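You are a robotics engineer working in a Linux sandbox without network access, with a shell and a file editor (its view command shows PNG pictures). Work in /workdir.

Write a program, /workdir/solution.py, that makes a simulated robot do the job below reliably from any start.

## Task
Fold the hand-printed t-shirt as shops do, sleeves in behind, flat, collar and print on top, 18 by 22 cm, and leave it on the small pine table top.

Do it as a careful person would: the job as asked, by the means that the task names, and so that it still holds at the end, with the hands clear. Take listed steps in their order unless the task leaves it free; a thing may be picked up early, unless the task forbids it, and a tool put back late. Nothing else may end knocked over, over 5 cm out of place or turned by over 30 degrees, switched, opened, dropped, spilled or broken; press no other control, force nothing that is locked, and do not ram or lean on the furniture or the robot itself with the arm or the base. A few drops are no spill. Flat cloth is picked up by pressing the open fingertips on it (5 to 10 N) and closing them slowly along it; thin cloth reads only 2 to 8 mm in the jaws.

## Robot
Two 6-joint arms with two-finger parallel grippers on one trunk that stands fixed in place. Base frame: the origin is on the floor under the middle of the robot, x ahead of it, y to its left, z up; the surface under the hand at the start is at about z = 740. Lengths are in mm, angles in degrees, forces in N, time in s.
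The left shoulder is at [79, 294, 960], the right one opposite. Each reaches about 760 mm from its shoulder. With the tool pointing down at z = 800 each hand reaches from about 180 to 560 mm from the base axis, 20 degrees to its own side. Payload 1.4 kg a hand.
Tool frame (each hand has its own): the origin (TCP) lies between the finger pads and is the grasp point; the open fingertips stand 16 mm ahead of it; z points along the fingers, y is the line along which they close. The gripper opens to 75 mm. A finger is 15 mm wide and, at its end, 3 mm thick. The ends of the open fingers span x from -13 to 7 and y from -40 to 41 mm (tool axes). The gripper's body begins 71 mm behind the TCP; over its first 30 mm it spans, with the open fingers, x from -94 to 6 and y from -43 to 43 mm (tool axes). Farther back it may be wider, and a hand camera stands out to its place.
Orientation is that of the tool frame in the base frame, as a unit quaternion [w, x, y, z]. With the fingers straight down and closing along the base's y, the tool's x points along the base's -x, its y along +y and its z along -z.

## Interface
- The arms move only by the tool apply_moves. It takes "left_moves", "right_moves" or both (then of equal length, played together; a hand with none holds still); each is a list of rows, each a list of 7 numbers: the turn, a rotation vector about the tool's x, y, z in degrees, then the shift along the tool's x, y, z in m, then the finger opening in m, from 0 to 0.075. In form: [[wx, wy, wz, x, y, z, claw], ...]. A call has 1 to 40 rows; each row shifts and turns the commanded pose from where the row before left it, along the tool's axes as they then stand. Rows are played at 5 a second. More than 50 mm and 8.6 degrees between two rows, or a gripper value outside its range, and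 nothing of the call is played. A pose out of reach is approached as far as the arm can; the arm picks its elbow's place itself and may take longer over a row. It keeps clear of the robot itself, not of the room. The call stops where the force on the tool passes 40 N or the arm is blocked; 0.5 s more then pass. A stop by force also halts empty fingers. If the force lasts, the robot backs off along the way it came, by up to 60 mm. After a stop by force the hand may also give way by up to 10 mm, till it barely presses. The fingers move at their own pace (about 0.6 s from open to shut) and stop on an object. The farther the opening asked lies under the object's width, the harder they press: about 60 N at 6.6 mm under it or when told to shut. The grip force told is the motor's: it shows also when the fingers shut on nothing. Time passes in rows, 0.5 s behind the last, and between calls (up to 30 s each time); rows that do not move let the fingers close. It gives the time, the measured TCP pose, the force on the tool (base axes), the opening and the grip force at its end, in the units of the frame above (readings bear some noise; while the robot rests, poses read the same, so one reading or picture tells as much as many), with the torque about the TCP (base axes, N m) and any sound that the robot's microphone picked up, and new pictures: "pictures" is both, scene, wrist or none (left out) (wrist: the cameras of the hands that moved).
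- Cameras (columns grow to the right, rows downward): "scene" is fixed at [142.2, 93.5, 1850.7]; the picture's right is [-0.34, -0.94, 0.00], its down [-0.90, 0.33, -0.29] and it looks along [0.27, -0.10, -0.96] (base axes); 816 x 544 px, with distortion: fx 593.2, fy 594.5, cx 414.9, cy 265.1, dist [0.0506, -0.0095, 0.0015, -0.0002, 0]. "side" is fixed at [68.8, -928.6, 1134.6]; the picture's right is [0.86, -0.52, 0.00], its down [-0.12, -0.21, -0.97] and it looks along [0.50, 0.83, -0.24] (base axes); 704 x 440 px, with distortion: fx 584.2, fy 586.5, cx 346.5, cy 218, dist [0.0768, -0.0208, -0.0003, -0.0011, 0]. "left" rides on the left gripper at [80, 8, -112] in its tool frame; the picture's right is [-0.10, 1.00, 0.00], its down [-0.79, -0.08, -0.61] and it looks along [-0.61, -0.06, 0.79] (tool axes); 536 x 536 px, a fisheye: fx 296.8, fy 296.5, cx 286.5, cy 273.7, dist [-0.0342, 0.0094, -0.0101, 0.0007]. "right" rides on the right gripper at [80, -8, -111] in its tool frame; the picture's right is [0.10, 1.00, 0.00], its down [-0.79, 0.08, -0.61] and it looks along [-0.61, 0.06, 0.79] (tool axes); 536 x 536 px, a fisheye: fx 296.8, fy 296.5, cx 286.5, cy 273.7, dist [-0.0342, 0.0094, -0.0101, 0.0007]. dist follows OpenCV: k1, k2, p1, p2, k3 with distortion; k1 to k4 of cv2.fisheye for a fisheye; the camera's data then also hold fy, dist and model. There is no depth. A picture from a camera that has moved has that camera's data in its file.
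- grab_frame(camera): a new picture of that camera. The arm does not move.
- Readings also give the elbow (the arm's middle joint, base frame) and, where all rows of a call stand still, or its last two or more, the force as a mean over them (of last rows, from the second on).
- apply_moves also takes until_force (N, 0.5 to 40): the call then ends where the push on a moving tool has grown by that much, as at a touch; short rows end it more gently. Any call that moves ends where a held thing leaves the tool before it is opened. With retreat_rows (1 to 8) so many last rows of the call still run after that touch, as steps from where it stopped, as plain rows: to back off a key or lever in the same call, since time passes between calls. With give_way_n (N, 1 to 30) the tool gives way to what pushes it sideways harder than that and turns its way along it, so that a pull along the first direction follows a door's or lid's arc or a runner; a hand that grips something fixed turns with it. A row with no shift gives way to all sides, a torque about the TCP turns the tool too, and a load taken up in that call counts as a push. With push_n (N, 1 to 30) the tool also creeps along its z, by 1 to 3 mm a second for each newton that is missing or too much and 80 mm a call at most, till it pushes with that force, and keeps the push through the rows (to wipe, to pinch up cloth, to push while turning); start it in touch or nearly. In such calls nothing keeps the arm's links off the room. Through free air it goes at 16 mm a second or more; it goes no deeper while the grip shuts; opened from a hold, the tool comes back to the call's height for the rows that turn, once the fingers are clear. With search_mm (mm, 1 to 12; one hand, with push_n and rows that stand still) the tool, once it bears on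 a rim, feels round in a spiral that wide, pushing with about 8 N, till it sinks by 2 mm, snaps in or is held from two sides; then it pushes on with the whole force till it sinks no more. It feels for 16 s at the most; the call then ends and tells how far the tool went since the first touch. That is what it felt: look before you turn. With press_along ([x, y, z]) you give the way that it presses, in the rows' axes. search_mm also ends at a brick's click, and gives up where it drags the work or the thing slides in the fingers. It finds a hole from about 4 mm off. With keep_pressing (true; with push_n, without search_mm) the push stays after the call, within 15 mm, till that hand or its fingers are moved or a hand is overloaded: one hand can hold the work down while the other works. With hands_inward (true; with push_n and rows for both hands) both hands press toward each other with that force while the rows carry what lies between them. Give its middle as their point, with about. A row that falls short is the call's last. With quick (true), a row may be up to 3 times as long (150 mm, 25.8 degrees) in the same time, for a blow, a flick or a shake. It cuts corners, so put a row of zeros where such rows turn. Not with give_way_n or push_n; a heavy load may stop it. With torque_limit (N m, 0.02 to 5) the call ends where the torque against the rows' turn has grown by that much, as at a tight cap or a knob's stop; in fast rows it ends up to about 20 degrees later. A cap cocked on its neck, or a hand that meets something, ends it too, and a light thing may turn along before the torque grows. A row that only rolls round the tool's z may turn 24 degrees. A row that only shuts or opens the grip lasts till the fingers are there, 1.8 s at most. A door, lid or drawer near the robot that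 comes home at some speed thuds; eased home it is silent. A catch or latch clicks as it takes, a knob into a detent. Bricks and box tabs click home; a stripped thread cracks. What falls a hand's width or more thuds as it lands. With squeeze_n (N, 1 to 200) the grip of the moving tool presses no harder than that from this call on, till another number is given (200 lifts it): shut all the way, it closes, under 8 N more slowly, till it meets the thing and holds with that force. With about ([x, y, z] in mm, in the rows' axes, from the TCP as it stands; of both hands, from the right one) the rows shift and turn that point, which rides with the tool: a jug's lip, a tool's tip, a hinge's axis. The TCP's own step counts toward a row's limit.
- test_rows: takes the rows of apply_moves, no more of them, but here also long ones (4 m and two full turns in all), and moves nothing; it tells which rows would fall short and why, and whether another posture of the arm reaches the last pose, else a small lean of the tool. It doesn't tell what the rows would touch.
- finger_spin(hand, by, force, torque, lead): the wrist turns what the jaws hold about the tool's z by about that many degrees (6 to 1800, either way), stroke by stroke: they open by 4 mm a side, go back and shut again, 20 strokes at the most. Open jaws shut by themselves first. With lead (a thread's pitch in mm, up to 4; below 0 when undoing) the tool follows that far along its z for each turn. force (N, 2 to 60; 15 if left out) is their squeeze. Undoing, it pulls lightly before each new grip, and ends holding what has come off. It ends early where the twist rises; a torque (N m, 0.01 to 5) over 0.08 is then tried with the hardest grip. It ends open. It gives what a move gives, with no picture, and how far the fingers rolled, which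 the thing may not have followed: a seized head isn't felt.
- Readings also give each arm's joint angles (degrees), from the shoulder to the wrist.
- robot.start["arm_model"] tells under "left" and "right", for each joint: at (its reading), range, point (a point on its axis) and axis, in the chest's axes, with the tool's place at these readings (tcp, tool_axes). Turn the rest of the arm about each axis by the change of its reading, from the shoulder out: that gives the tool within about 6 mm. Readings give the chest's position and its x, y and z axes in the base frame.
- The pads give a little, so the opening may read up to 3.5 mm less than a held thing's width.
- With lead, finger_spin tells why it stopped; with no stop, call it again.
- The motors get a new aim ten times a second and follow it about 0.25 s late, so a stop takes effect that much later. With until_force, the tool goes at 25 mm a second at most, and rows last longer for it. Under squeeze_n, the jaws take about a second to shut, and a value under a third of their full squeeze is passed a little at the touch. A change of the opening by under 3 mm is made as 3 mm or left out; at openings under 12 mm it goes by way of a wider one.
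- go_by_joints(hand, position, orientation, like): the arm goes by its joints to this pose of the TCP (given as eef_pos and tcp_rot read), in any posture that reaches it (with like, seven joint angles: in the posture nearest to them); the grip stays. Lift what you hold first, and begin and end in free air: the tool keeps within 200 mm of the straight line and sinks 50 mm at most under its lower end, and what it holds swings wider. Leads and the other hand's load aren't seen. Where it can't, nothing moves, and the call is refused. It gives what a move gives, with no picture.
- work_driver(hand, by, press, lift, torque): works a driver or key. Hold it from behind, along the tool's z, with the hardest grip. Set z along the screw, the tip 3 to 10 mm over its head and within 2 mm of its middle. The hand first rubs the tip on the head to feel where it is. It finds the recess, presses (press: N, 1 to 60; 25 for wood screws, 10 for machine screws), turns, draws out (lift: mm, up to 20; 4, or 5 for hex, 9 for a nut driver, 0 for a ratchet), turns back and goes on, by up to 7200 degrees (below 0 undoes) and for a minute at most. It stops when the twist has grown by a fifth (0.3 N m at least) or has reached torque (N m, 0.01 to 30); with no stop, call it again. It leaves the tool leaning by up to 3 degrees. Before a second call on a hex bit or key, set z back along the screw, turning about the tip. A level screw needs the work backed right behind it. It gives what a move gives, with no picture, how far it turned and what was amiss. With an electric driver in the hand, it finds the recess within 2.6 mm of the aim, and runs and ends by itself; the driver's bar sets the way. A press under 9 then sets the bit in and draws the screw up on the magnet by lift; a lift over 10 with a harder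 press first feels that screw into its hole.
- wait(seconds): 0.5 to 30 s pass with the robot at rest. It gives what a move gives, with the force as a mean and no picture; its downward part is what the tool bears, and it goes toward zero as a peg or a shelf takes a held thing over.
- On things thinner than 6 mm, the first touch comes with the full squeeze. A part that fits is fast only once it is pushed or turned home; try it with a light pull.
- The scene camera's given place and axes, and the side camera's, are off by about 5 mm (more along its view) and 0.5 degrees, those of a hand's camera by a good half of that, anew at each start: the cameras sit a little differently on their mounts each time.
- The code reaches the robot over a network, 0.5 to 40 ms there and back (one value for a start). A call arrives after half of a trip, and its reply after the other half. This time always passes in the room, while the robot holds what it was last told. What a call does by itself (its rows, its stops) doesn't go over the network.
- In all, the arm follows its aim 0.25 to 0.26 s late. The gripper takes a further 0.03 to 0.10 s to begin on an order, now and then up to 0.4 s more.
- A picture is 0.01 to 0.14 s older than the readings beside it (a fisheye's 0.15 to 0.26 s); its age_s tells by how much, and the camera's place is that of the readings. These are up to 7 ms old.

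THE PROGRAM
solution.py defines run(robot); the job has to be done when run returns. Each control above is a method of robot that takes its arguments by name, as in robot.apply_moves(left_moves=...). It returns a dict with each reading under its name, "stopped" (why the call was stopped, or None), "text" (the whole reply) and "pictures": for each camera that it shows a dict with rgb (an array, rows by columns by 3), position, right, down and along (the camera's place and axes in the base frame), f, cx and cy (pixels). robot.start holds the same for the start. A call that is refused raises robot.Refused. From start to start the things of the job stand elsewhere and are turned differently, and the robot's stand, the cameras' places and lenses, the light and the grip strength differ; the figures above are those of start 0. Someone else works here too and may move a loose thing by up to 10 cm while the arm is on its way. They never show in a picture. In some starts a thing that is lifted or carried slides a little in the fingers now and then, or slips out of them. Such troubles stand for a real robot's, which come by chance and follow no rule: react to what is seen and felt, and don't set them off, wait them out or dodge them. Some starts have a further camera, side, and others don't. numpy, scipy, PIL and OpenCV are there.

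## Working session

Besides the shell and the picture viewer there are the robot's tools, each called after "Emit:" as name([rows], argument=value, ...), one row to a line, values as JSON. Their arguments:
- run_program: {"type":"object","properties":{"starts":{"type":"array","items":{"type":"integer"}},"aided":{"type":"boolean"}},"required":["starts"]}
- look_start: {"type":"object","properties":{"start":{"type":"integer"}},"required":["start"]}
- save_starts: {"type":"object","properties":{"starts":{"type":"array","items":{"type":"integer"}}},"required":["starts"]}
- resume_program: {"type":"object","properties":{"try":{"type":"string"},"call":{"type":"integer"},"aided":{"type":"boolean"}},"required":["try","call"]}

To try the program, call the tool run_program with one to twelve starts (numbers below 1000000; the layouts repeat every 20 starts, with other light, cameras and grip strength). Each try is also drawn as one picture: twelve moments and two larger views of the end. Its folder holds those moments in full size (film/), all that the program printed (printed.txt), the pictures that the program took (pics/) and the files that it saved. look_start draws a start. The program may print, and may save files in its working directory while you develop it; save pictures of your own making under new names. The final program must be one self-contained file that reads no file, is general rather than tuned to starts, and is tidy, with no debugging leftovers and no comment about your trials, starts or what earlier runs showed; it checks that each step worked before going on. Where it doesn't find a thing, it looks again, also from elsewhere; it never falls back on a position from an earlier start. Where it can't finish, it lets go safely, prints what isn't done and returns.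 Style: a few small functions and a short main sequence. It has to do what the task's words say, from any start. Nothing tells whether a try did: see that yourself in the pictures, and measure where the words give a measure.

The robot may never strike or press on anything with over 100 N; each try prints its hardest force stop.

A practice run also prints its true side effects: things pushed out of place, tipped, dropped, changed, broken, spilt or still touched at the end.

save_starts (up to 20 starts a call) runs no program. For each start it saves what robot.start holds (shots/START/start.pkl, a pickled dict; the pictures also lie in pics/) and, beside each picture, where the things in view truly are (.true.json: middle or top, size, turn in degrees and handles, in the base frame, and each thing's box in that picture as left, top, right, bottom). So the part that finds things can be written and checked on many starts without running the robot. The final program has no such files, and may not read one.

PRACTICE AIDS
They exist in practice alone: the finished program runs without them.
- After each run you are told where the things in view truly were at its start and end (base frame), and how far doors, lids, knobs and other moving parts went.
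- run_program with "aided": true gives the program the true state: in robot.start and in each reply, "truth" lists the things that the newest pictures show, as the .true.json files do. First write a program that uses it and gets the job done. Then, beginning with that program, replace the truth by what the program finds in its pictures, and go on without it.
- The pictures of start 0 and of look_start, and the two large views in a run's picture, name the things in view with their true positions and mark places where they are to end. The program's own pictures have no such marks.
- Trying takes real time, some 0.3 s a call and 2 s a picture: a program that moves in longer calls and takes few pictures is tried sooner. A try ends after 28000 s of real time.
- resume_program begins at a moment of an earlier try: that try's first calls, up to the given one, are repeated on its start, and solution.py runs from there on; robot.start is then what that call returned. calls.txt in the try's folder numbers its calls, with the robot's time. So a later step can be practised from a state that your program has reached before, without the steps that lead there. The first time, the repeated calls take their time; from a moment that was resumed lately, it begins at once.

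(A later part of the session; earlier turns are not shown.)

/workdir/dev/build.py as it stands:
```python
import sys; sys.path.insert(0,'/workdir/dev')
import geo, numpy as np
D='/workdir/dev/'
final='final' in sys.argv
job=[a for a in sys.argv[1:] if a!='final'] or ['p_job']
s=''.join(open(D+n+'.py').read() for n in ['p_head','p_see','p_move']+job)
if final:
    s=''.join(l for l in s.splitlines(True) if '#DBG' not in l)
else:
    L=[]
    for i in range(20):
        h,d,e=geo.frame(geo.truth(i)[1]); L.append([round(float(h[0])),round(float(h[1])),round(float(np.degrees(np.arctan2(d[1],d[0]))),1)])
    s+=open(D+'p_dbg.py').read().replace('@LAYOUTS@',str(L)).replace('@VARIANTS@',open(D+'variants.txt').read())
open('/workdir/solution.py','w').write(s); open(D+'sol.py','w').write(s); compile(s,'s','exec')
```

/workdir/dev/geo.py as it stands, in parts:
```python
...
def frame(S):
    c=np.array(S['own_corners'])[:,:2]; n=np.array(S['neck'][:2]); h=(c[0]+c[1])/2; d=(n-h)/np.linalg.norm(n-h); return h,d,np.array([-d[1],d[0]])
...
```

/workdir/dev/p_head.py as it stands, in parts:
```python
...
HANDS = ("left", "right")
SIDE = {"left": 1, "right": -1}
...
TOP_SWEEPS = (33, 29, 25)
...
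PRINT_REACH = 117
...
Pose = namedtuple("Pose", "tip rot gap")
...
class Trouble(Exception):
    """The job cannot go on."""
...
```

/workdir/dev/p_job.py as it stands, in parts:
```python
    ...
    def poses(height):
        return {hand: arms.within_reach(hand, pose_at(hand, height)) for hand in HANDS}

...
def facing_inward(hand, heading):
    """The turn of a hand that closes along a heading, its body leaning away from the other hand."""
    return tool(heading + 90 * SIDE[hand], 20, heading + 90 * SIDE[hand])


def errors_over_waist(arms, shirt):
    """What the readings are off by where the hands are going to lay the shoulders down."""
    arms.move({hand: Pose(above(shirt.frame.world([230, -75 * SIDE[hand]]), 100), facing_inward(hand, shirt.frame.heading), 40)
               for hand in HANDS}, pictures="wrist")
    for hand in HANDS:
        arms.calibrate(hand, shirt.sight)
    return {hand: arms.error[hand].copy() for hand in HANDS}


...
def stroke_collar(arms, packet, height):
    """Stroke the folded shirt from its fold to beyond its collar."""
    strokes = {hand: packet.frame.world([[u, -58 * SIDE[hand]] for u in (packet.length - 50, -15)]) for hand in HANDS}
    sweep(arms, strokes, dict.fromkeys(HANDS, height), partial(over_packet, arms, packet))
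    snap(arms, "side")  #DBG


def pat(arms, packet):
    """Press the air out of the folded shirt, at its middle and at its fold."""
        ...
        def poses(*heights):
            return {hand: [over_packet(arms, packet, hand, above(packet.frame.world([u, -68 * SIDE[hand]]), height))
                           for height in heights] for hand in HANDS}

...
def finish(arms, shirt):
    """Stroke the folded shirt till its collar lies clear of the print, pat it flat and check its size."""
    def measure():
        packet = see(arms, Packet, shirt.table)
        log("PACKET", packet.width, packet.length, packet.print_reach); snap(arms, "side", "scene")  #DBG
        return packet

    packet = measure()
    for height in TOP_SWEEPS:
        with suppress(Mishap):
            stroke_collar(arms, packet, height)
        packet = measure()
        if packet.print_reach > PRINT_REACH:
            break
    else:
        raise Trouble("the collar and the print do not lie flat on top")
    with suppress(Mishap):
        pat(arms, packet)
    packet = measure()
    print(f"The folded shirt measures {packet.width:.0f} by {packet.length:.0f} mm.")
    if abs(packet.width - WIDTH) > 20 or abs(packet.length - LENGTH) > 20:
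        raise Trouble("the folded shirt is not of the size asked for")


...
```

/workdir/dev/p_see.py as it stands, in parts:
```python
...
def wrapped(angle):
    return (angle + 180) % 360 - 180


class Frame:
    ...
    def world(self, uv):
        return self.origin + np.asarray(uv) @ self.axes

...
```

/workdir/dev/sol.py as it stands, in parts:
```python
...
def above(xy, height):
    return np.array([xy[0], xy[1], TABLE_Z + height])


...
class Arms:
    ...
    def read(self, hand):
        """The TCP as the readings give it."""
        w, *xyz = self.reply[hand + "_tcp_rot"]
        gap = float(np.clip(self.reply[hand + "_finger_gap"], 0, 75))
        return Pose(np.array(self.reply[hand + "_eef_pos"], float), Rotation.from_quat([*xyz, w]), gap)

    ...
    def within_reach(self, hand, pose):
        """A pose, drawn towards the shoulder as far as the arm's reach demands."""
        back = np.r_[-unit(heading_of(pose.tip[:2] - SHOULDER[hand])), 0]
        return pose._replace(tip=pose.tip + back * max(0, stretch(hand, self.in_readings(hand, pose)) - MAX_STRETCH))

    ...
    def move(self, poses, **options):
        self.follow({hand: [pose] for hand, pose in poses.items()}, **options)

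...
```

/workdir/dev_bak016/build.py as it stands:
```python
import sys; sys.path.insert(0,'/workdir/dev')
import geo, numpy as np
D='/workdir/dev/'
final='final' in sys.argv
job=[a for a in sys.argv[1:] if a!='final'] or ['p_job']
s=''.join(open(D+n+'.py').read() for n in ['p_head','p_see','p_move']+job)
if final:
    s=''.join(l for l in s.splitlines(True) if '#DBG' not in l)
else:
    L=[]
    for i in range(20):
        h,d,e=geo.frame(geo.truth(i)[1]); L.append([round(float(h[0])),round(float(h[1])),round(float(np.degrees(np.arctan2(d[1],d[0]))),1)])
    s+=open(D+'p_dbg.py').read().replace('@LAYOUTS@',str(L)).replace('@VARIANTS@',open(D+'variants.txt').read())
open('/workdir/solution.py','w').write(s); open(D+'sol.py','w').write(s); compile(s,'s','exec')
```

```bash
cd /workdir; cat dev/p_move.py; cat dev/p_dbg.py
```

```text
# ---------------------------------------------------------------- moving

def above(xy, height):
    return np.array([xy[0], xy[1], TABLE_Z + height])


def tool(yaw, tilt=0.0, towards=0.0):
    """Fingers down and closing across the heading yaw, their ends swung out by tilt towards a heading."""
    swing = Rotation.from_rotvec(tilt * np.r_[unit(towards - 90), 0], degrees=True)
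    return swing * Rotation.from_euler("yz", [180, yaw], degrees=True)


def closing_yaw(hand, xy, closing):
    """Of the two yaws that close the fingers along a heading, the one that faces away from the shoulder."""
    outward = heading_of(xy - SHOULDER[hand])
    return outward + (closing - outward) % 180 - 90


def stretch(hand, tcp):
    """How far the arm's two long links must span for a pose of the TCP."""
    wrist = tcp.tip - tcp.rot.apply([44, 0, 166])
    out, along = wrist[:2] - SHOULDER[hand], tcp.rot.apply([0, 0, 1])
    last = np.array([along[:2] @ out / np.linalg.norm(out), along[2]])
    return np.linalg.norm([np.linalg.norm(out) - 20, wrist[2] - 960] - 74 * last / np.linalg.norm(last))


def near_stand(tcp):
    """Whether the hand's camera would be close to the plate that the arms stand on."""
    x, _, z = tcp.tip + tcp.rot.apply(CAMERA_END)
    return x < STAND_FRONT and z < STAND_TOP


def rows_between(start, end, count):
    """Rows of apply_moves that lead straight from one TCP pose to another."""
    turn = (start.rot.inv() * end.rot).as_rotvec() / count
    step = (end.tip - start.tip) / count / 1000
    return [[*np.degrees(turn), *(start.rot * Rotation.from_rotvec(k * turn)).inv().apply(step), end.gap / 1000]
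            for k in range(count)]


class Arms:
    """Moves the fingertips to poses in the room, allowing for what the readings are off by."""

    def __init__(self, robot):
        self.robot, self.reply = robot, robot.start
        self.aim = {hand: self.read(hand) for hand in HANDS}
        self.error = {hand: np.zeros(6) for hand in HANDS}
        self.leeway = {hand: FIRST_LEEWAY for hand in HANDS}
        self.offsets = {hand: [] for hand in HANDS}
        for hand in HANDS:
            self.find_fingertips(hand)

    def read(self, hand):
        """The TCP as the readings give it."""
        w, *xyz = self.reply[hand + "_tcp_rot"]
        gap = float(np.clip(self.reply[hand + "_finger_gap"], 0, 75))
        return Pose(np.array(self.reply[hand + "_eef_pos"], float), Rotation.from_quat([*xyz, w]), gap)

    def fingertips(self, hand):
        return TIP + np.median(self.offsets[hand] or [np.zeros(3)], axis=0)

    def in_room(self, hand, tcp):
        shift, turn = self.error[hand][:3], Rotation.from_rotvec(self.error[hand][3:], degrees=True)
        return Pose(tcp.tip + tcp.rot.apply(self.fingertips(hand)) + shift, turn * tcp.rot, tcp.gap)

    def in_readings(self, hand, pose):
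        rot = Rotation.from_rotvec(-self.error[hand][3:], degrees=True) * pose.rot
        return Pose(pose.tip - self.error[hand][:3] - rot.apply(self.fingertips(hand)), rot, pose.gap)

    def actual(self, hand):
        return self.in_room(hand, self.read(hand))

    def aimed(self, hand):
        return self.in_room(hand, self.aim[hand])

    def lag(self, hand):
        """How far the fingertips are short of their aim."""
        return self.aimed(hand).tip - self.actual(hand).tip

    def reaching(self, hand, tip, yaw, least_tilt=0):
        """The most upright pose of the shut hand, with this yaw, that reaches a point."""
        for tilt in range(least_tilt, MAX_TILT + 1):
            pose = Pose(tip, tool(yaw, tilt, heading_of(tip[:2] - SHOULDER[hand])), 0)
            if stretch(hand, self.in_readings(hand, pose)) < EASY_STRETCH:
                break
        return pose

    def pinching(self, hand, xy, yaw):
        """The most upright turn with this yaw, and both fingertips at one height, that reaches a place."""
        for tilt in range(MAX_PINCH_TILT + 1):
            pose = Pose(above(xy, 0), tool(yaw, tilt, yaw), 0)
            if stretch(hand, self.in_readings(hand, pose)) < EASY_STRETCH:
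                break
        return pose.rot

    def within_reach(self, hand, pose):
        """A pose, drawn towards the shoulder as far as the arm's reach demands."""
        back = np.r_[-unit(heading_of(pose.tip[:2] - SHOULDER[hand])), 0]
        return pose._replace(tip=pose.tip + back * max(0, stretch(hand, self.in_readings(hand, pose)) - MAX_STRETCH))

    def follow(self, paths, step=45, **options):
        """Lead each hand through its list of poses; the lists are of one length."""
        rows = {hand: [] for hand in paths}
        for poses in zip(*paths.values()):
            ends = {hand: self.in_readings(hand, pose) for hand, pose in zip(paths, poses)}
            if any(near_stand(end) for end in ends.values()):
                raise Trouble("a hand would come too near the robot's stand")
            count = 1 + int(max(max(np.linalg.norm(end.tip - self.aim[hand].tip) / step,
                                    np.degrees((self.aim[hand].rot.inv() * end.rot).magnitude()) / 8)
                                for hand, end in ends.items()))
            for hand, end in ends.items():
                rows[hand] += rows_between(self.aim[hand], end, count)
                self.aim[hand] = end
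        if "pictures" in options:
            for hand in paths:
                rows[hand] += rows_between(self.aim[hand], self.aim[hand], 2)
        for first in range(0, len(rows[hand]), 40):
            moves = {hand + "_moves": np.array(rows[hand][first:first + 40]).tolist() for hand in paths}
            self.reply = self.robot.apply_moves(**moves, **options)
            log_call(self, paths, options)  #DBG
            stopped = self.reply["stopped"]
            if stopped or "short" in self.reply["text"]:
                self.aim.update({hand: self.read(hand)._replace(gap=self.aim[hand].gap) for hand in paths})
            if stopped:
                raise (Slip if "left the tool" in stopped else Mishap)(stopped)

    def move(self, poses, **options):
        self.follow({hand: [pose] for hand, pose in poses.items()}, **options)

    def steer(self, paths):
        """Follow paths, leading each hand by as much as it lags now."""
        self.follow({hand: [pose._replace(tip=pose.tip + self.lag(hand)) for pose in poses]
                     for hand, poses in paths.items()}, step=25)

    def press(self, paths, force, **options):
        """Follow paths while the fingertips bear on the table."""
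        down = np.mean([self.aim[hand].rot.inv().apply([0, 0, -1]) for hand in paths], axis=0)
        self.follow(paths, push_n=force, press_along=(down / np.linalg.norm(down)).tolist(), **options)
        for hand in paths:
            aim, along = self.aim[hand], self.aim[hand].rot.apply(down)
            crept = (self.read(hand).tip[2] - force / STIFFNESS - aim.tip[2]) / along[2]
            self.aim[hand] = aim._replace(tip=aim.tip + crept * along)

    def touch(self, force):
        """Let both hands sink till they bear on the cloth."""
        for _ in range(8):
            before = {hand: self.read(hand).tip[2] for hand in HANDS}
            self.press({hand: [self.aimed(hand)] * 3 for hand in HANDS}, force)
            if all(before[hand] - self.read(hand).tip[2] < 1.5 and self.actual(hand).tip[2] < TABLE_Z + 18
                   and self.reply[hand + "_wrist_force"][2] > 0.4 * force for hand in HANDS):
                return
        raise Mishap("the hands did not come to bear on the table")

    def level(self, hand, height):
        """Take it that the fingertips are now at this height over the table."""
        self.error[hand][2] += TABLE_Z + height - self.actual(hand).tip[2]

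    def find_fingertips(self, hand):
        tcp = self.read(hand)
        offset = fingertip_offset(self.reply["pictures"][hand], tcp.tip, tcp.rot, tcp.gap) if tcp.gap > 25 else None
        if offset is not None:
            self.offsets[hand].append(offset)

    def calibrate(self, hand, sight):
        """Find from the hand's newest picture where it truly is."""
        self.find_fingertips(hand)
        camera, tcp = self.reply["pictures"][hand], self.read(hand)
        pivot = tcp.tip + tcp.rot.apply(self.fingertips(hand))
        error, agreeing = match_outline(camera, pivot, sight, self.error[hand], self.leeway[hand])
        log("calibrate", hand, error, agreeing)  #DBG
        if agreeing:
            self.error[hand], self.leeway[hand] = error, LATER_LEEWAY

    def rise(self, height, gap=None):
        """Lift both hands straight up to at least this height over the table."""
        poses = {}
        for hand in HANDS:
            aim, tip = self.aimed(hand), self.actual(hand).tip
            pose = Pose(above(tip, max(height, tip[2] - TABLE_Z)), aim.rot, aim.gap if gap is None else gap)
            poses[hand] = self.within_reach(hand, pose)
        self.move(poses, step=25)

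    def go_aside(self, hand):
        """Send a hand to its resting place; tells whether it got there."""
        rest = Pose(PARK * [1, SIDE[hand], 1], tool(50 * SIDE[hand]), self.aim[hand].gap)
        with suppress(self.robot.Refused):
            self.reply = self.robot.go_by_joints(hand=hand, position=rest.tip.tolist(),
                                                 orientation=np.roll(rest.rot.as_quat(), 1).tolist())
        arrived = np.linalg.norm(self.read(hand).tip - rest.tip) < 40
        if not arrived: log("park failed", hand, self.reply["stopped"], self.reply["text"][:300])  #DBG
        self.aim[hand] = rest if arrived else self.read(hand)._replace(gap=rest.gap)
        return arrived

    def park(self):
        """Take the hands out of the scene camera's view of the table, the nearer one first."""
        self.rise(115)
        waiting = sorted(HANDS, key=lambda hand: self.read(hand).tip[0])
        for _ in range(4):
            waiting = [hand for hand in waiting if not self.go_aside(hand)]
            if not waiting:
                return
            self.move({hand: self.aimed(hand)._replace(tip=self.actual(hand).tip + [-15, 45 * SIDE[hand], 25])
                       for hand in waiting})
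        raise Trouble("the hands cannot be taken aside")

    def picture(self, camera):
        return self.robot.grab_frame(camera=camera)["pictures"][camera]


import time as _time
np.set_printoptions(precision=1, suppress=True, linewidth=220)
_T0 = _time.time()
_N = [0]
def log(*a):
    with open("log.txt", "a") as f:
        print(*[round(x, 1) if isinstance(x, float) else x for x in a], file=f)
def log_call(arms, paths, options):
    r = arms.reply; _N[0] += 1
    log("[%d] t=%.1f real=%.0f %s stop=%s" % (_N[0], r["time"], _time.time() - _T0, {k: v for k, v in options.items() if k != 'press_along'}, r["stopped"]))
    if 'short' in r['text']: log('   TEXT', [l for l in r['text'].splitlines() if 'short' in l])
    for h in paths:
        a, c = arms.actual(h), arms.aimed(h)
        log("     ", h[0], "tip", a.tip, "off", a.tip - c.tip, np.degrees((a.rot * c.rot.inv()).as_rotvec()), "F", r[h + "_wrist_force"], "gap", r[h + "_finger_gap"])
def snap(arms, *cams):
    for c in cams:
        try: r = arms.robot.grab_frame(camera=c)
        except Exception: continue
        for t in r.get("truth") or []:
            if "shirt" in t["name"] and c == "scene": log("   truth", {k: v for k, v in t.items() if k not in ("name", "box")})
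LAYOUTS = @LAYOUTS@
def layout(shirt):
    d = [np.linalg.norm(shirt.frame.origin - l[:2]) + 4 * abs(shirt.frame.heading - l[2]) for l in LAYOUTS]
    return int(np.argmin(d))

def log_look(shirt, sight, best):
    import copy
    shirt = copy.copy(shirt); shirt.sight, shirt.frame = sight, Frame(best.x[:2], best.x[2]); stray = np.percentile(np.abs(best.fun), 95)
    us = (20, 120, 220, 320, 400)
    try: e = [round(shirt.edge(u, -1) + (shirt.edge(u, 1) if 1 in shirt.folded_sides else 0)) for u in us] if shirt.folded_sides else ""
    except Exception: e = "?"
    save_view(shirt.sight, shirt, "%d_%d" % (len(shirt.folded_sides), round(abs(shirt.frame.heading + 70) / 20)) if shirt.frame.heading > -130 else "turned")
    log("look", shirt.frame.origin, shirt.frame.heading, "stray", stray, e)
def vary(shirt):
    k = layout(shirt); log("layout", k, VARIANTS.get(k)); globals().update(VARIANTS.get(k, {}))
VARIANTS = @VARIANTS@

def save_view(sight, shirt, tag):
    F = shirt.frame if tag != "end" else Frame.placing([225, 0], sight.points.mean(axis=0), shirt.frame.heading + 180)
    uv = np.moveaxis(np.mgrid[480:-30:-1, 290:-290:-1], 0, -1)
    p = (F.world(uv) - GRID_ORIGIN).astype(np.float32)
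    cv2.imwrite("view_%s.png" % tag, cv2.remap(sight.rgb[..., ::-1].copy(), p[..., 1], p[..., 0], cv2.INTER_LINEAR))
```

```bash
cd /workdir; cat dev/p_see.py
```

```text
# ---------------------------------------------------------------- seeing

def project(camera, points):
    """Pixels of base-frame points."""
    axes = np.array([camera["right"], camera["down"], camera["along"]])
    x, y, z = np.moveaxis((points - camera["position"]) @ axes.T, -1, 0)
    k = camera["dist"]
    if camera["model"] == "fisheye":
        r = np.hypot(x, y) + 1e-9
        t = np.arctan2(r, z)
        scale = t * np.polyval([k[3], k[2], k[1], k[0], 1], t * t) / r
        a, b = x * scale, y * scale
    else:
        x, y = x / z, y / z
        r2 = x * x + y * y
        scale = np.polyval([k[4], k[1], k[0], 1], r2)
        a = x * scale + 2 * k[2] * x * y + k[3] * (r2 + 2 * x * x)
        b = y * scale + 2 * k[3] * x * y + k[2] * (r2 + 2 * y * y)
    return np.stack([camera["f"] * a + camera["cx"], camera["fy"] * b + camera["cy"]], -1)


def fisheye_rays(camera, pixels):
    """Base-frame directions of a hand camera's pixels."""
    a = (pixels[:, 0] - camera["cx"]) / camera["f"]
    b = (pixels[:, 1] - camera["cy"]) / camera["fy"]
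    k, bent = camera["dist"], np.hypot(a, b) + 1e-9
    t = bent
    for _ in range(8):
        t = bent / np.polyval([k[3], k[2], k[1], k[0], 1], t * t)
    local = np.stack([np.sin(t) * a / bent, np.sin(t) * b / bent, np.cos(t)], -1)
    return local @ np.array([camera["right"], camera["down"], camera["along"]])


def top_view(camera, z):
    """The picture laid onto the level plane at height z; black where it shows nothing."""
    x, y = np.indices(GRID_SHAPE) + GRID_ORIGIN[:, None, None]
    pixels = project(camera, np.dstack([x, y, np.full(GRID_SHAPE, z)])).astype(np.float32)
    return cv2.remap(np.ascontiguousarray(camera["rgb"]), pixels[..., 0], pixels[..., 1], cv2.INTER_LINEAR)


def paleness(rgb):
    """Blue over red, which is low on wood and high on the cloth, and the red itself."""
    rgb = cv2.GaussianBlur(rgb.astype(np.float32), (0, 0), 1.0)
    return (rgb[..., 2] + 2) / (rgb[..., 0] + 2), rgb[..., 0]


def split_level(values):
    """The paleness that parts wood from cloth."""
    return cv2.threshold(np.clip(values * 200, 0, 255).astype(np.uint8), 0, 255, cv2.THRESH_OTSU)[0] / 200


def disc(radius):
    return cv2.getStructuringElement(cv2.MORPH_ELLIPSE, (2 * radius + 1, 2 * radius + 1))


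def grown(mask, radius):
    """A mask widened by radius, or narrowed where that is below 0."""
    change = cv2.dilate if radius > 0 else cv2.erode
    return change(mask.astype(np.uint8), disc(abs(radius))) > 0


def signed_distance(mask):
    """Distance from a mask's outline, above 0 inside it."""
    inside, outside = (cv2.distanceTransform(m.astype(np.uint8), cv2.DIST_L2, cv2.DIST_MASK_PRECISE)
                       for m in (mask, ~mask))
    return cv2.GaussianBlur(np.where(mask, inside - 0.5, 0.5 - outside).astype(float), (0, 0), 1.0)


def sample(grid, points):
    """Values of a top-view array at base-frame points."""
    return ndimage.map_coordinates(grid, (points[:, :2] - GRID_ORIGIN).T, order=1, mode="nearest")


def extent(mask):
    """The rows at which a mask's columns mostly begin and end."""
    return int(np.median(mask.argmax(axis=0))), len(mask) - int(np.percentile(mask[::-1].argmax(axis=0), 25))


class Sight:
    """The shirt as a camera shows it: the pale patch that wood surrounds, on the table top if that is known."""

    def __init__(self, camera, z, table=True):
        self.z, self.rgb = z, top_view(camera, z)
        pale, red = paleness(self.rgb)
        shown = grown(self.rgb.any(axis=2), -3)
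        lit = shown & (red > 0.5 * np.percentile(red[shown], 90))
        self.level = split_level(pale[lit])
        self.wood = lit & table & (pale < self.level)
        labels, _ = ndimage.label(grown(grown(lit & table & (pale >= self.level), -4), 4))
        best, self.mask = 0, None
        for label in np.nonzero(np.bincount(labels.ravel())[1:] > 8000)[0] + 1:
            patch = ndimage.binary_fill_holes(labels == label)
            share = self.wood[grown(patch, 12) & ~grown(patch, 6) & table].mean()
            off = np.linalg.norm(np.argwhere(patch).mean(axis=0) + GRID_ORIGIN - WORK_MIDDLE)
            score = share ** 4 * patch.sum() / (1 + (off / 200) ** 2)
            if share > 0.6 and score > best:
                best, self.mask = score, patch
        if self.mask is None:
            raise Trouble("the shirt is not in view")
        self.points = np.argwhere(self.mask) + GRID_ORIGIN
        self.depth = signed_distance(self.mask)
        self.clear = grown(grown(self.wood | self.mask, 5), -12)
        self.outline = np.argwhere(self.mask & ~grown(self.mask, -1) & self.clear) + GRID_ORIGIN

    def table(self):
        """The table top that the shirt lies on, as a mask, and the x of its near edge."""
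        green = cv2.GaussianBlur(self.rgb[..., 1], (0, 0), 3)
        ring = self.wood & grown(self.mask, 30)
        top = grown(self.mask, 8) | (self.wood & (green > 0.75 * np.median(green[ring])))
        labels, _ = ndimage.label(grown(grown(top, -6), 6))
        top = labels == np.bincount(labels[self.mask]).argmax()
        near, far = extent(top[:, self.mask.any(axis=0)])
        right, left = extent(top[self.mask.any(axis=1)].T)
        top[:], top[min(near + 3, int(OVERHANG_X - GRID_ORIGIN[0])):far - 3, right + 3:left - 3] = False, True
        return top, near + GRID_ORIGIN[0]

    def cloth_and_wood(self, camera):
        """Where a newer picture plainly shows cloth, and where wood; the arms are neither."""
        pale, red = paleness(top_view(camera, self.z))
        before = self.rgb[..., 0]
        return ((pale >= self.level) & (red > 0.75 * np.median(before[self.mask])),
                (pale < self.level) & (red > 0.6 * np.median(before[self.wood])))

    def outdated_by(self, camera):
        """Whether a newer picture shows wood where the cloth was."""
        _, wood = self.cloth_and_wood(camera)
        log("bare", round(100 * wood[(self.depth > 7) & (self.depth < 14)].mean(), 1))  #DBG
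        return wood[(self.depth > 7) & (self.depth < 14)].mean() > 0.08


def unit(angle):
    return np.array([np.cos(np.radians(angle)), np.sin(np.radians(angle))])


def heading_of(direction):
    return np.degrees(np.arctan2(direction[1], direction[0]))


def wrapped(angle):
    return (angle + 180) % 360 - 180


class Frame:
    """Where the shirt lies: the middle of its hem and the heading from there to the collar."""

    def __init__(self, origin, heading):
        self.origin, self.heading = np.array(origin, float), heading
        self.axes = np.array([unit(heading), unit(heading + 90)])

    def world(self, uv):
        return self.origin + np.asarray(uv) @ self.axes

    def local(self, xy):
        return (np.asarray(xy) - self.origin) @ self.axes.T

    @classmethod
    def placing(cls, uv, xy, heading):
        """The frame with this heading that puts the shirt's point uv at xy."""
        return cls(np.asarray(xy) - cls((0, 0), heading).world(uv), heading)


def open_shirt_frame(sight):
    """The frame of a shirt that lies open: its line of symmetry, towards the wider end."""
    middle = sight.points.mean(axis=0)

    def mirror_misses(x):
        frame = Frame(middle + x[1] * unit(x[0] + 90), x[0])
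        return sample(sight.depth, frame.world(frame.local(sight.outline[::4]) * [1, -1]))

    heading = min(np.arange(0, 180, 3.0), key=lambda a: np.abs(mirror_misses([a, 0])).mean())
    heading, aside = least_squares(mirror_misses, [heading, 0], loss="soft_l1").x
    middle += aside * unit(heading + 90)
    u, v = Frame(middle, heading).local(sight.points).T
    if u[np.abs(v).argmax()] < 0:
        heading, u = heading + 180, -u
    return Frame(middle + np.percentile(u, 0.2) * unit(heading), wrapped(heading))


class Shirt:
    """The measures of the open shirt and its table, taken once, and its frame as last seen."""

    def __init__(self, sight):
        self.frame = open_shirt_frame(sight)
        points = self.frame.local(sight.points)
        u, v = points[:, 0], np.abs(points[:, 1])
        if not (350 < u.max() < 550 and 180 < v.max() < 300):
            raise Trouble("no open shirt is in view")
        self.length = u.max()
        self.half = np.percentile(v[u < 0.4 * self.length], 99.5)
        self.cuff = np.array([u[v > v.max() - 3].mean(), v.max()])
        self.pattern = Frame((200, -100), 0)
        flat = np.zeros(GRID_SHAPE, np.uint8)
        for side in (1, -1):
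            flat[tuple(np.round(self.pattern.world(points * [1, side]) - GRID_ORIGIN).astype(int).T)] = 1
        self.depth = signed_distance(grown(grown(flat, 2), -2))
        self.sight, self.folded_sides = sight, []
        self.table, self.table_front = sight.table()

    def inside(self, uv, crease):
        """How far points lie inside the outline, with the folded sides creased that far from the middle."""
        depth = sample(self.depth, self.pattern.world(uv))
        for side in self.folded_sides:
            depth = np.minimum(depth, crease - side * uv[:, 1])
        return depth

    def locate(self, sight):
        """Fit the frame to a new sight, whose outline has to be the expected one."""
        def misses(x):
            return self.inside(Frame(x[:2], x[2]).local(sight.outline[::3]), x[3])

        grid = np.argwhere(np.ones((100, 120))) * 5.0 - [20, 300]
        middle = grid[self.inside(grid, WIDTH / 2) > 0].mean(axis=0)
        guesses = [Frame.placing(middle, sight.points.mean(axis=0), self.frame.heading + turn) for turn in (0, -25, 25)]
        best = min((least_squares(misses, [*guess.origin, guess.heading, WIDTH / 2], loss="soft_l1", f_scale=2)
                    for guess in guesses), key=lambda fit: fit.cost)
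        log_look(self, sight, best)  #DBG
        if np.percentile(np.abs(best.fun), 95) > 22 + 6 * len(self.folded_sides):
            raise Trouble("the shirt does not lie flat in the shape it should have")
        self.sight, self.frame = sight, Frame(best.x[:2], best.x[2])

    def edge(self, u, side):
        """How far from the middle the cloth reaches to one side, at this distance from the hem."""
        points = self.frame.local(self.sight.points)
        return np.percentile(side * points[np.abs(points[:, 0] - u) < 8, 1], 99.5)

    def shoulder(self, side):
        """Where one upper corner of the folded strip lies."""
        points = self.frame.local(self.sight.points)
        points = points[points[:, 0] > points[:, 0].max() - 70]
        outward = points @ unit(55 * side)
        return self.frame.world(points[outward > outward.max() - 3].mean(axis=0))

    def follow_lower_half(self):
        """Set the frame along the lower half of the folded strip, which may lie bent."""
        u = self.frame.local(self.sight.points)[:, 0]
        low, high = (self.sight.points[np.abs(u - middle) < 30].mean(axis=0) for middle in (60, 200))
        self.frame = Frame.placing([60, 0], low, heading_of(high - low))

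    def dragged_hem(self, camera, expected):
        """Where the hem's middle lies after the folded strip was dragged by about the expected length."""
        cloth, wood = self.sight.cloth_and_wood(camera)
        points = self.frame.local(np.argwhere(grown(cloth, 1) & grown(wood, 1))[::2] + GRID_ORIGIN)
        half = (self.edge(40, 1) + self.edge(40, -1)) / 2
        guess = np.array([expected, (self.edge(expected, 1) - self.edge(expected, -1)) / 2, 0])

        def misses(x, points):
            u, v = Frame(x[:2], x[2]).local(points).T
            return np.minimum(u, half - np.abs(v))

        x, points = guess, points[points[:, 0] < expected + 80]
        for gate in (45, 20, 8):
            near = points[np.abs(misses(x, points)) < gate]
            x = least_squares(lambda y: np.r_[misses(y, near) / 3, (y - guess) / [12, 4, 3]], x, loss="soft_l1").x
        log("   hemfit", guess, x, len(near))  #DBG
        return self.frame.world(x[:2])


class Packet:
    """The folded shirt: its frame (u runs towards the fold), its size, and how far from the fold its print shows."""

    def __init__(self, sight):
        pale = paleness(sight.rgb)[0][sight.mask]
        blue = sight.points[pale > 1.3 * np.median(pale)]
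        if len(blue) < 1000:
            raise Trouble("the print is not on top")
        middle, _, angle = cv2.minAreaRect(sight.points.astype(np.float32))
        heading = angle + 90 * round((heading_of(blue.mean(axis=0) - middle) - angle) / 90)
        self.length, self.width = np.ptp(Frame(middle, heading).local(sight.points), axis=0)
        self.frame = Frame.placing([self.length / 2, 0], middle, heading)
        self.print_reach = self.length - np.percentile(self.frame.local(blue)[:, 0], 1)


def cloth_edges(camera):
    """Pixels where cloth meets wood in a hand's picture, and their steps towards the cloth."""
    pale, red = paleness(camera["rgb"])
    lit = grown(red > 0.4 * np.percentile(red, 90), -3)
    cloth = pale > split_level(pale[lit])
    slope = np.dstack(np.gradient(cv2.GaussianBlur(pale, (0, 0), 1.2))[::-1])
    steep = np.linalg.norm(slope, axis=2)
    edge = cloth & ~grown(cloth, -1) & lit & (steep > 0.03)
    inward = slope[edge] / steep[edge][:, None]
    return (np.argwhere(edge)[:, ::-1] - 0.5 * inward)[::2], inward[::2]


def match_outline(camera, pivot, sight, guess, leeway):
    """Shift and turn (about pivot) a hand's camera until the cloth's edges lie on the sight's outline.

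    Gives these six numbers and how many edge pixels agree with them.
    """
    pixels, inward = cloth_edges(camera)
    rays, inner = fisheye_rays(camera, pixels), fisheye_rays(camera, pixels + inward)

    def hits(x, directions):
        turn = Rotation.from_rotvec(x[3:], degrees=True)
        eye, directions = pivot + x[:3] + turn.apply(camera["position"] - pivot), turn.apply(directions)
        return eye + directions * ((sight.z - eye[2]) / np.minimum(directions[:, 2:], -0.02))

    x = np.array(guess, float)
    for gate in (30, 15, 8, 4, 4):
        on, within = hits(x, rays), hits(x, inner)
        pixel = np.maximum(np.linalg.norm(within - on, axis=1), 0.6)
        miss = sample(sight.depth, on) / pixel
        use = (sample(sight.depth, within) / pixel - miss > 0.4) & (np.abs(miss) < gate) & (pixel < 4)
        use &= sample(sight.clear.astype(np.float32), on) > 0.5
        if use.sum() < 30:
            return np.array(guess, float), 0

        def misses(y):
            edge = sample(sight.depth, hits(y, rays[use])) / pixel[use]
            return np.r_[0.25 * edge / (1 + (4 * edge / gate) ** 2) ** 0.25, (y - guess) / leeway]

        x = least_squares(misses, x, max_nfev=20).x
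    return x, int(use.sum())


def fingertip_offset(camera, tcp, rot, gap):
    """How far from their nominal place (tool axes) the hand's camera shows the fingertips."""
    red, found = cv2.GaussianBlur(camera["rgb"][..., 0].astype(np.float32), (0, 0), 0.7), []
    for side in (1, -1):
        nominal = np.array([5.0, side * (gap / 2 + 2), TIP[2]])
        column, row = np.round(project(camera, tcp + rot.apply(nominal))).astype(int) - 28
        window = red[row:row + 56, column:column + 56]
        low, high = np.percentile(window, 3), np.percentile(window[:10], 20)
        dark = np.argwhere(window < low + 0.35 * (high - low))
        if high < 2 * low or dark[:, 0].min() == 0:
            return None
        end = dark[dark[:, 0] < dark[:, 0].min() + 3]
        pixel = np.array([[column + end[:, 1].mean(), row + end[:, 0].min()]])
        ray, eye = rot.inv().apply(fisheye_rays(camera, pixel)[0]), rot.inv().apply(camera["position"] - tcp)
        found.append(eye + ray * (TIP[2] - eye[2]) / ray[2] - nominal)
    return np.mean(found, axis=0) if np.linalg.norm(found[0] - found[1]) < 4 else None
```

```bash
cd /workdir; python3 - <<'E'
p='dev/p_job.py'; s=open(p).read()
s=s.replace('''    arms.move({hand: Pose(above(shirt.frame.world([230, -75 * SIDE[hand]]), 100), facing_inward(hand, shirt.frame.heading), 40)
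               for hand in HANDS}, pictures="wrist")
''','''    poses = {hand: Pose(above(shirt.frame.world([230, -75 * SIDE[hand]]), 100), facing_inward(hand, shirt.frame.heading), 40)
             for hand in HANDS}
    arms.move({hand: arms.within_reach(hand, pose) for hand, pose in poses.items()}, pictures="wrist")
''')
s=s.replace('''    packet = measure()
    for height in TOP_SWEEPS:
        with suppress(Mishap):
            stroke_collar(arms, packet, height)
        packet = measure()
        if packet.print_reach > PRINT_REACH:
            break
    else:
        raise Trouble("the collar and the print do not lie flat on top")
    with suppress(Mishap):
        pat(arms, packet)
    packet = measure()
''','''    def work_on(packet, step, *args):
        if abs(wrapped(packet.frame.heading - shirt.frame.heading)) > 35:
            return packet
        with suppress(Mishap):
            step(arms, packet, *args)
        return measure()

    packet = measure()
    for height in TOP_SWEEPS:
        packet = work_on(packet, stroke_collar, height)
        if packet.print_reach > PRINT_REACH:
            break
    else:
        raise Trouble("the collar and the print do not lie flat on top")
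    packet = work_on(packet, pat)
''')
open(p,'w').write(s)
E
python3 dev/build.py; ls; cat dev/dig.sh
```

```text
dev
dev_bak015
dev_bak016
pics
runs
shots
solution.py
start0
#!/bin/bash
# usage: dig.sh RUN [starts] : one line per start
cd /workdir; r=$1; shift
for d in $(if [ $# -gt 0 ]; then for s in $@; do echo runs/${r}_start$s; done; else ls -d runs/${r}_* | sort -t t -k3 -n; fi); do
echo -n "${d##*start}: "
grep -E "^look|GAPS|MISHAP|TROUBLE|CRASH|PACKET|TEXT|refused|crease|truth|park failed" $d/log.txt | sed -E "s/look \[[^]]*\] [-0-9.]+ stray/L/; s/.*top_z': ([0-9]+).*/z\1/; s/ +GAPS /G/; s/ +crease.*//; s/MISHAP the hands did not.*/NOTOUCH/; s/TROUBLE the shirt does not.*/STRAY/; s/ +TEXT.*/short/; s/, / /g; s/\.[0-9]? +([^ ])/ \1/g" | tr -s ' ' | tr '\n' ' ' | cut -c1-600; echo
done
```

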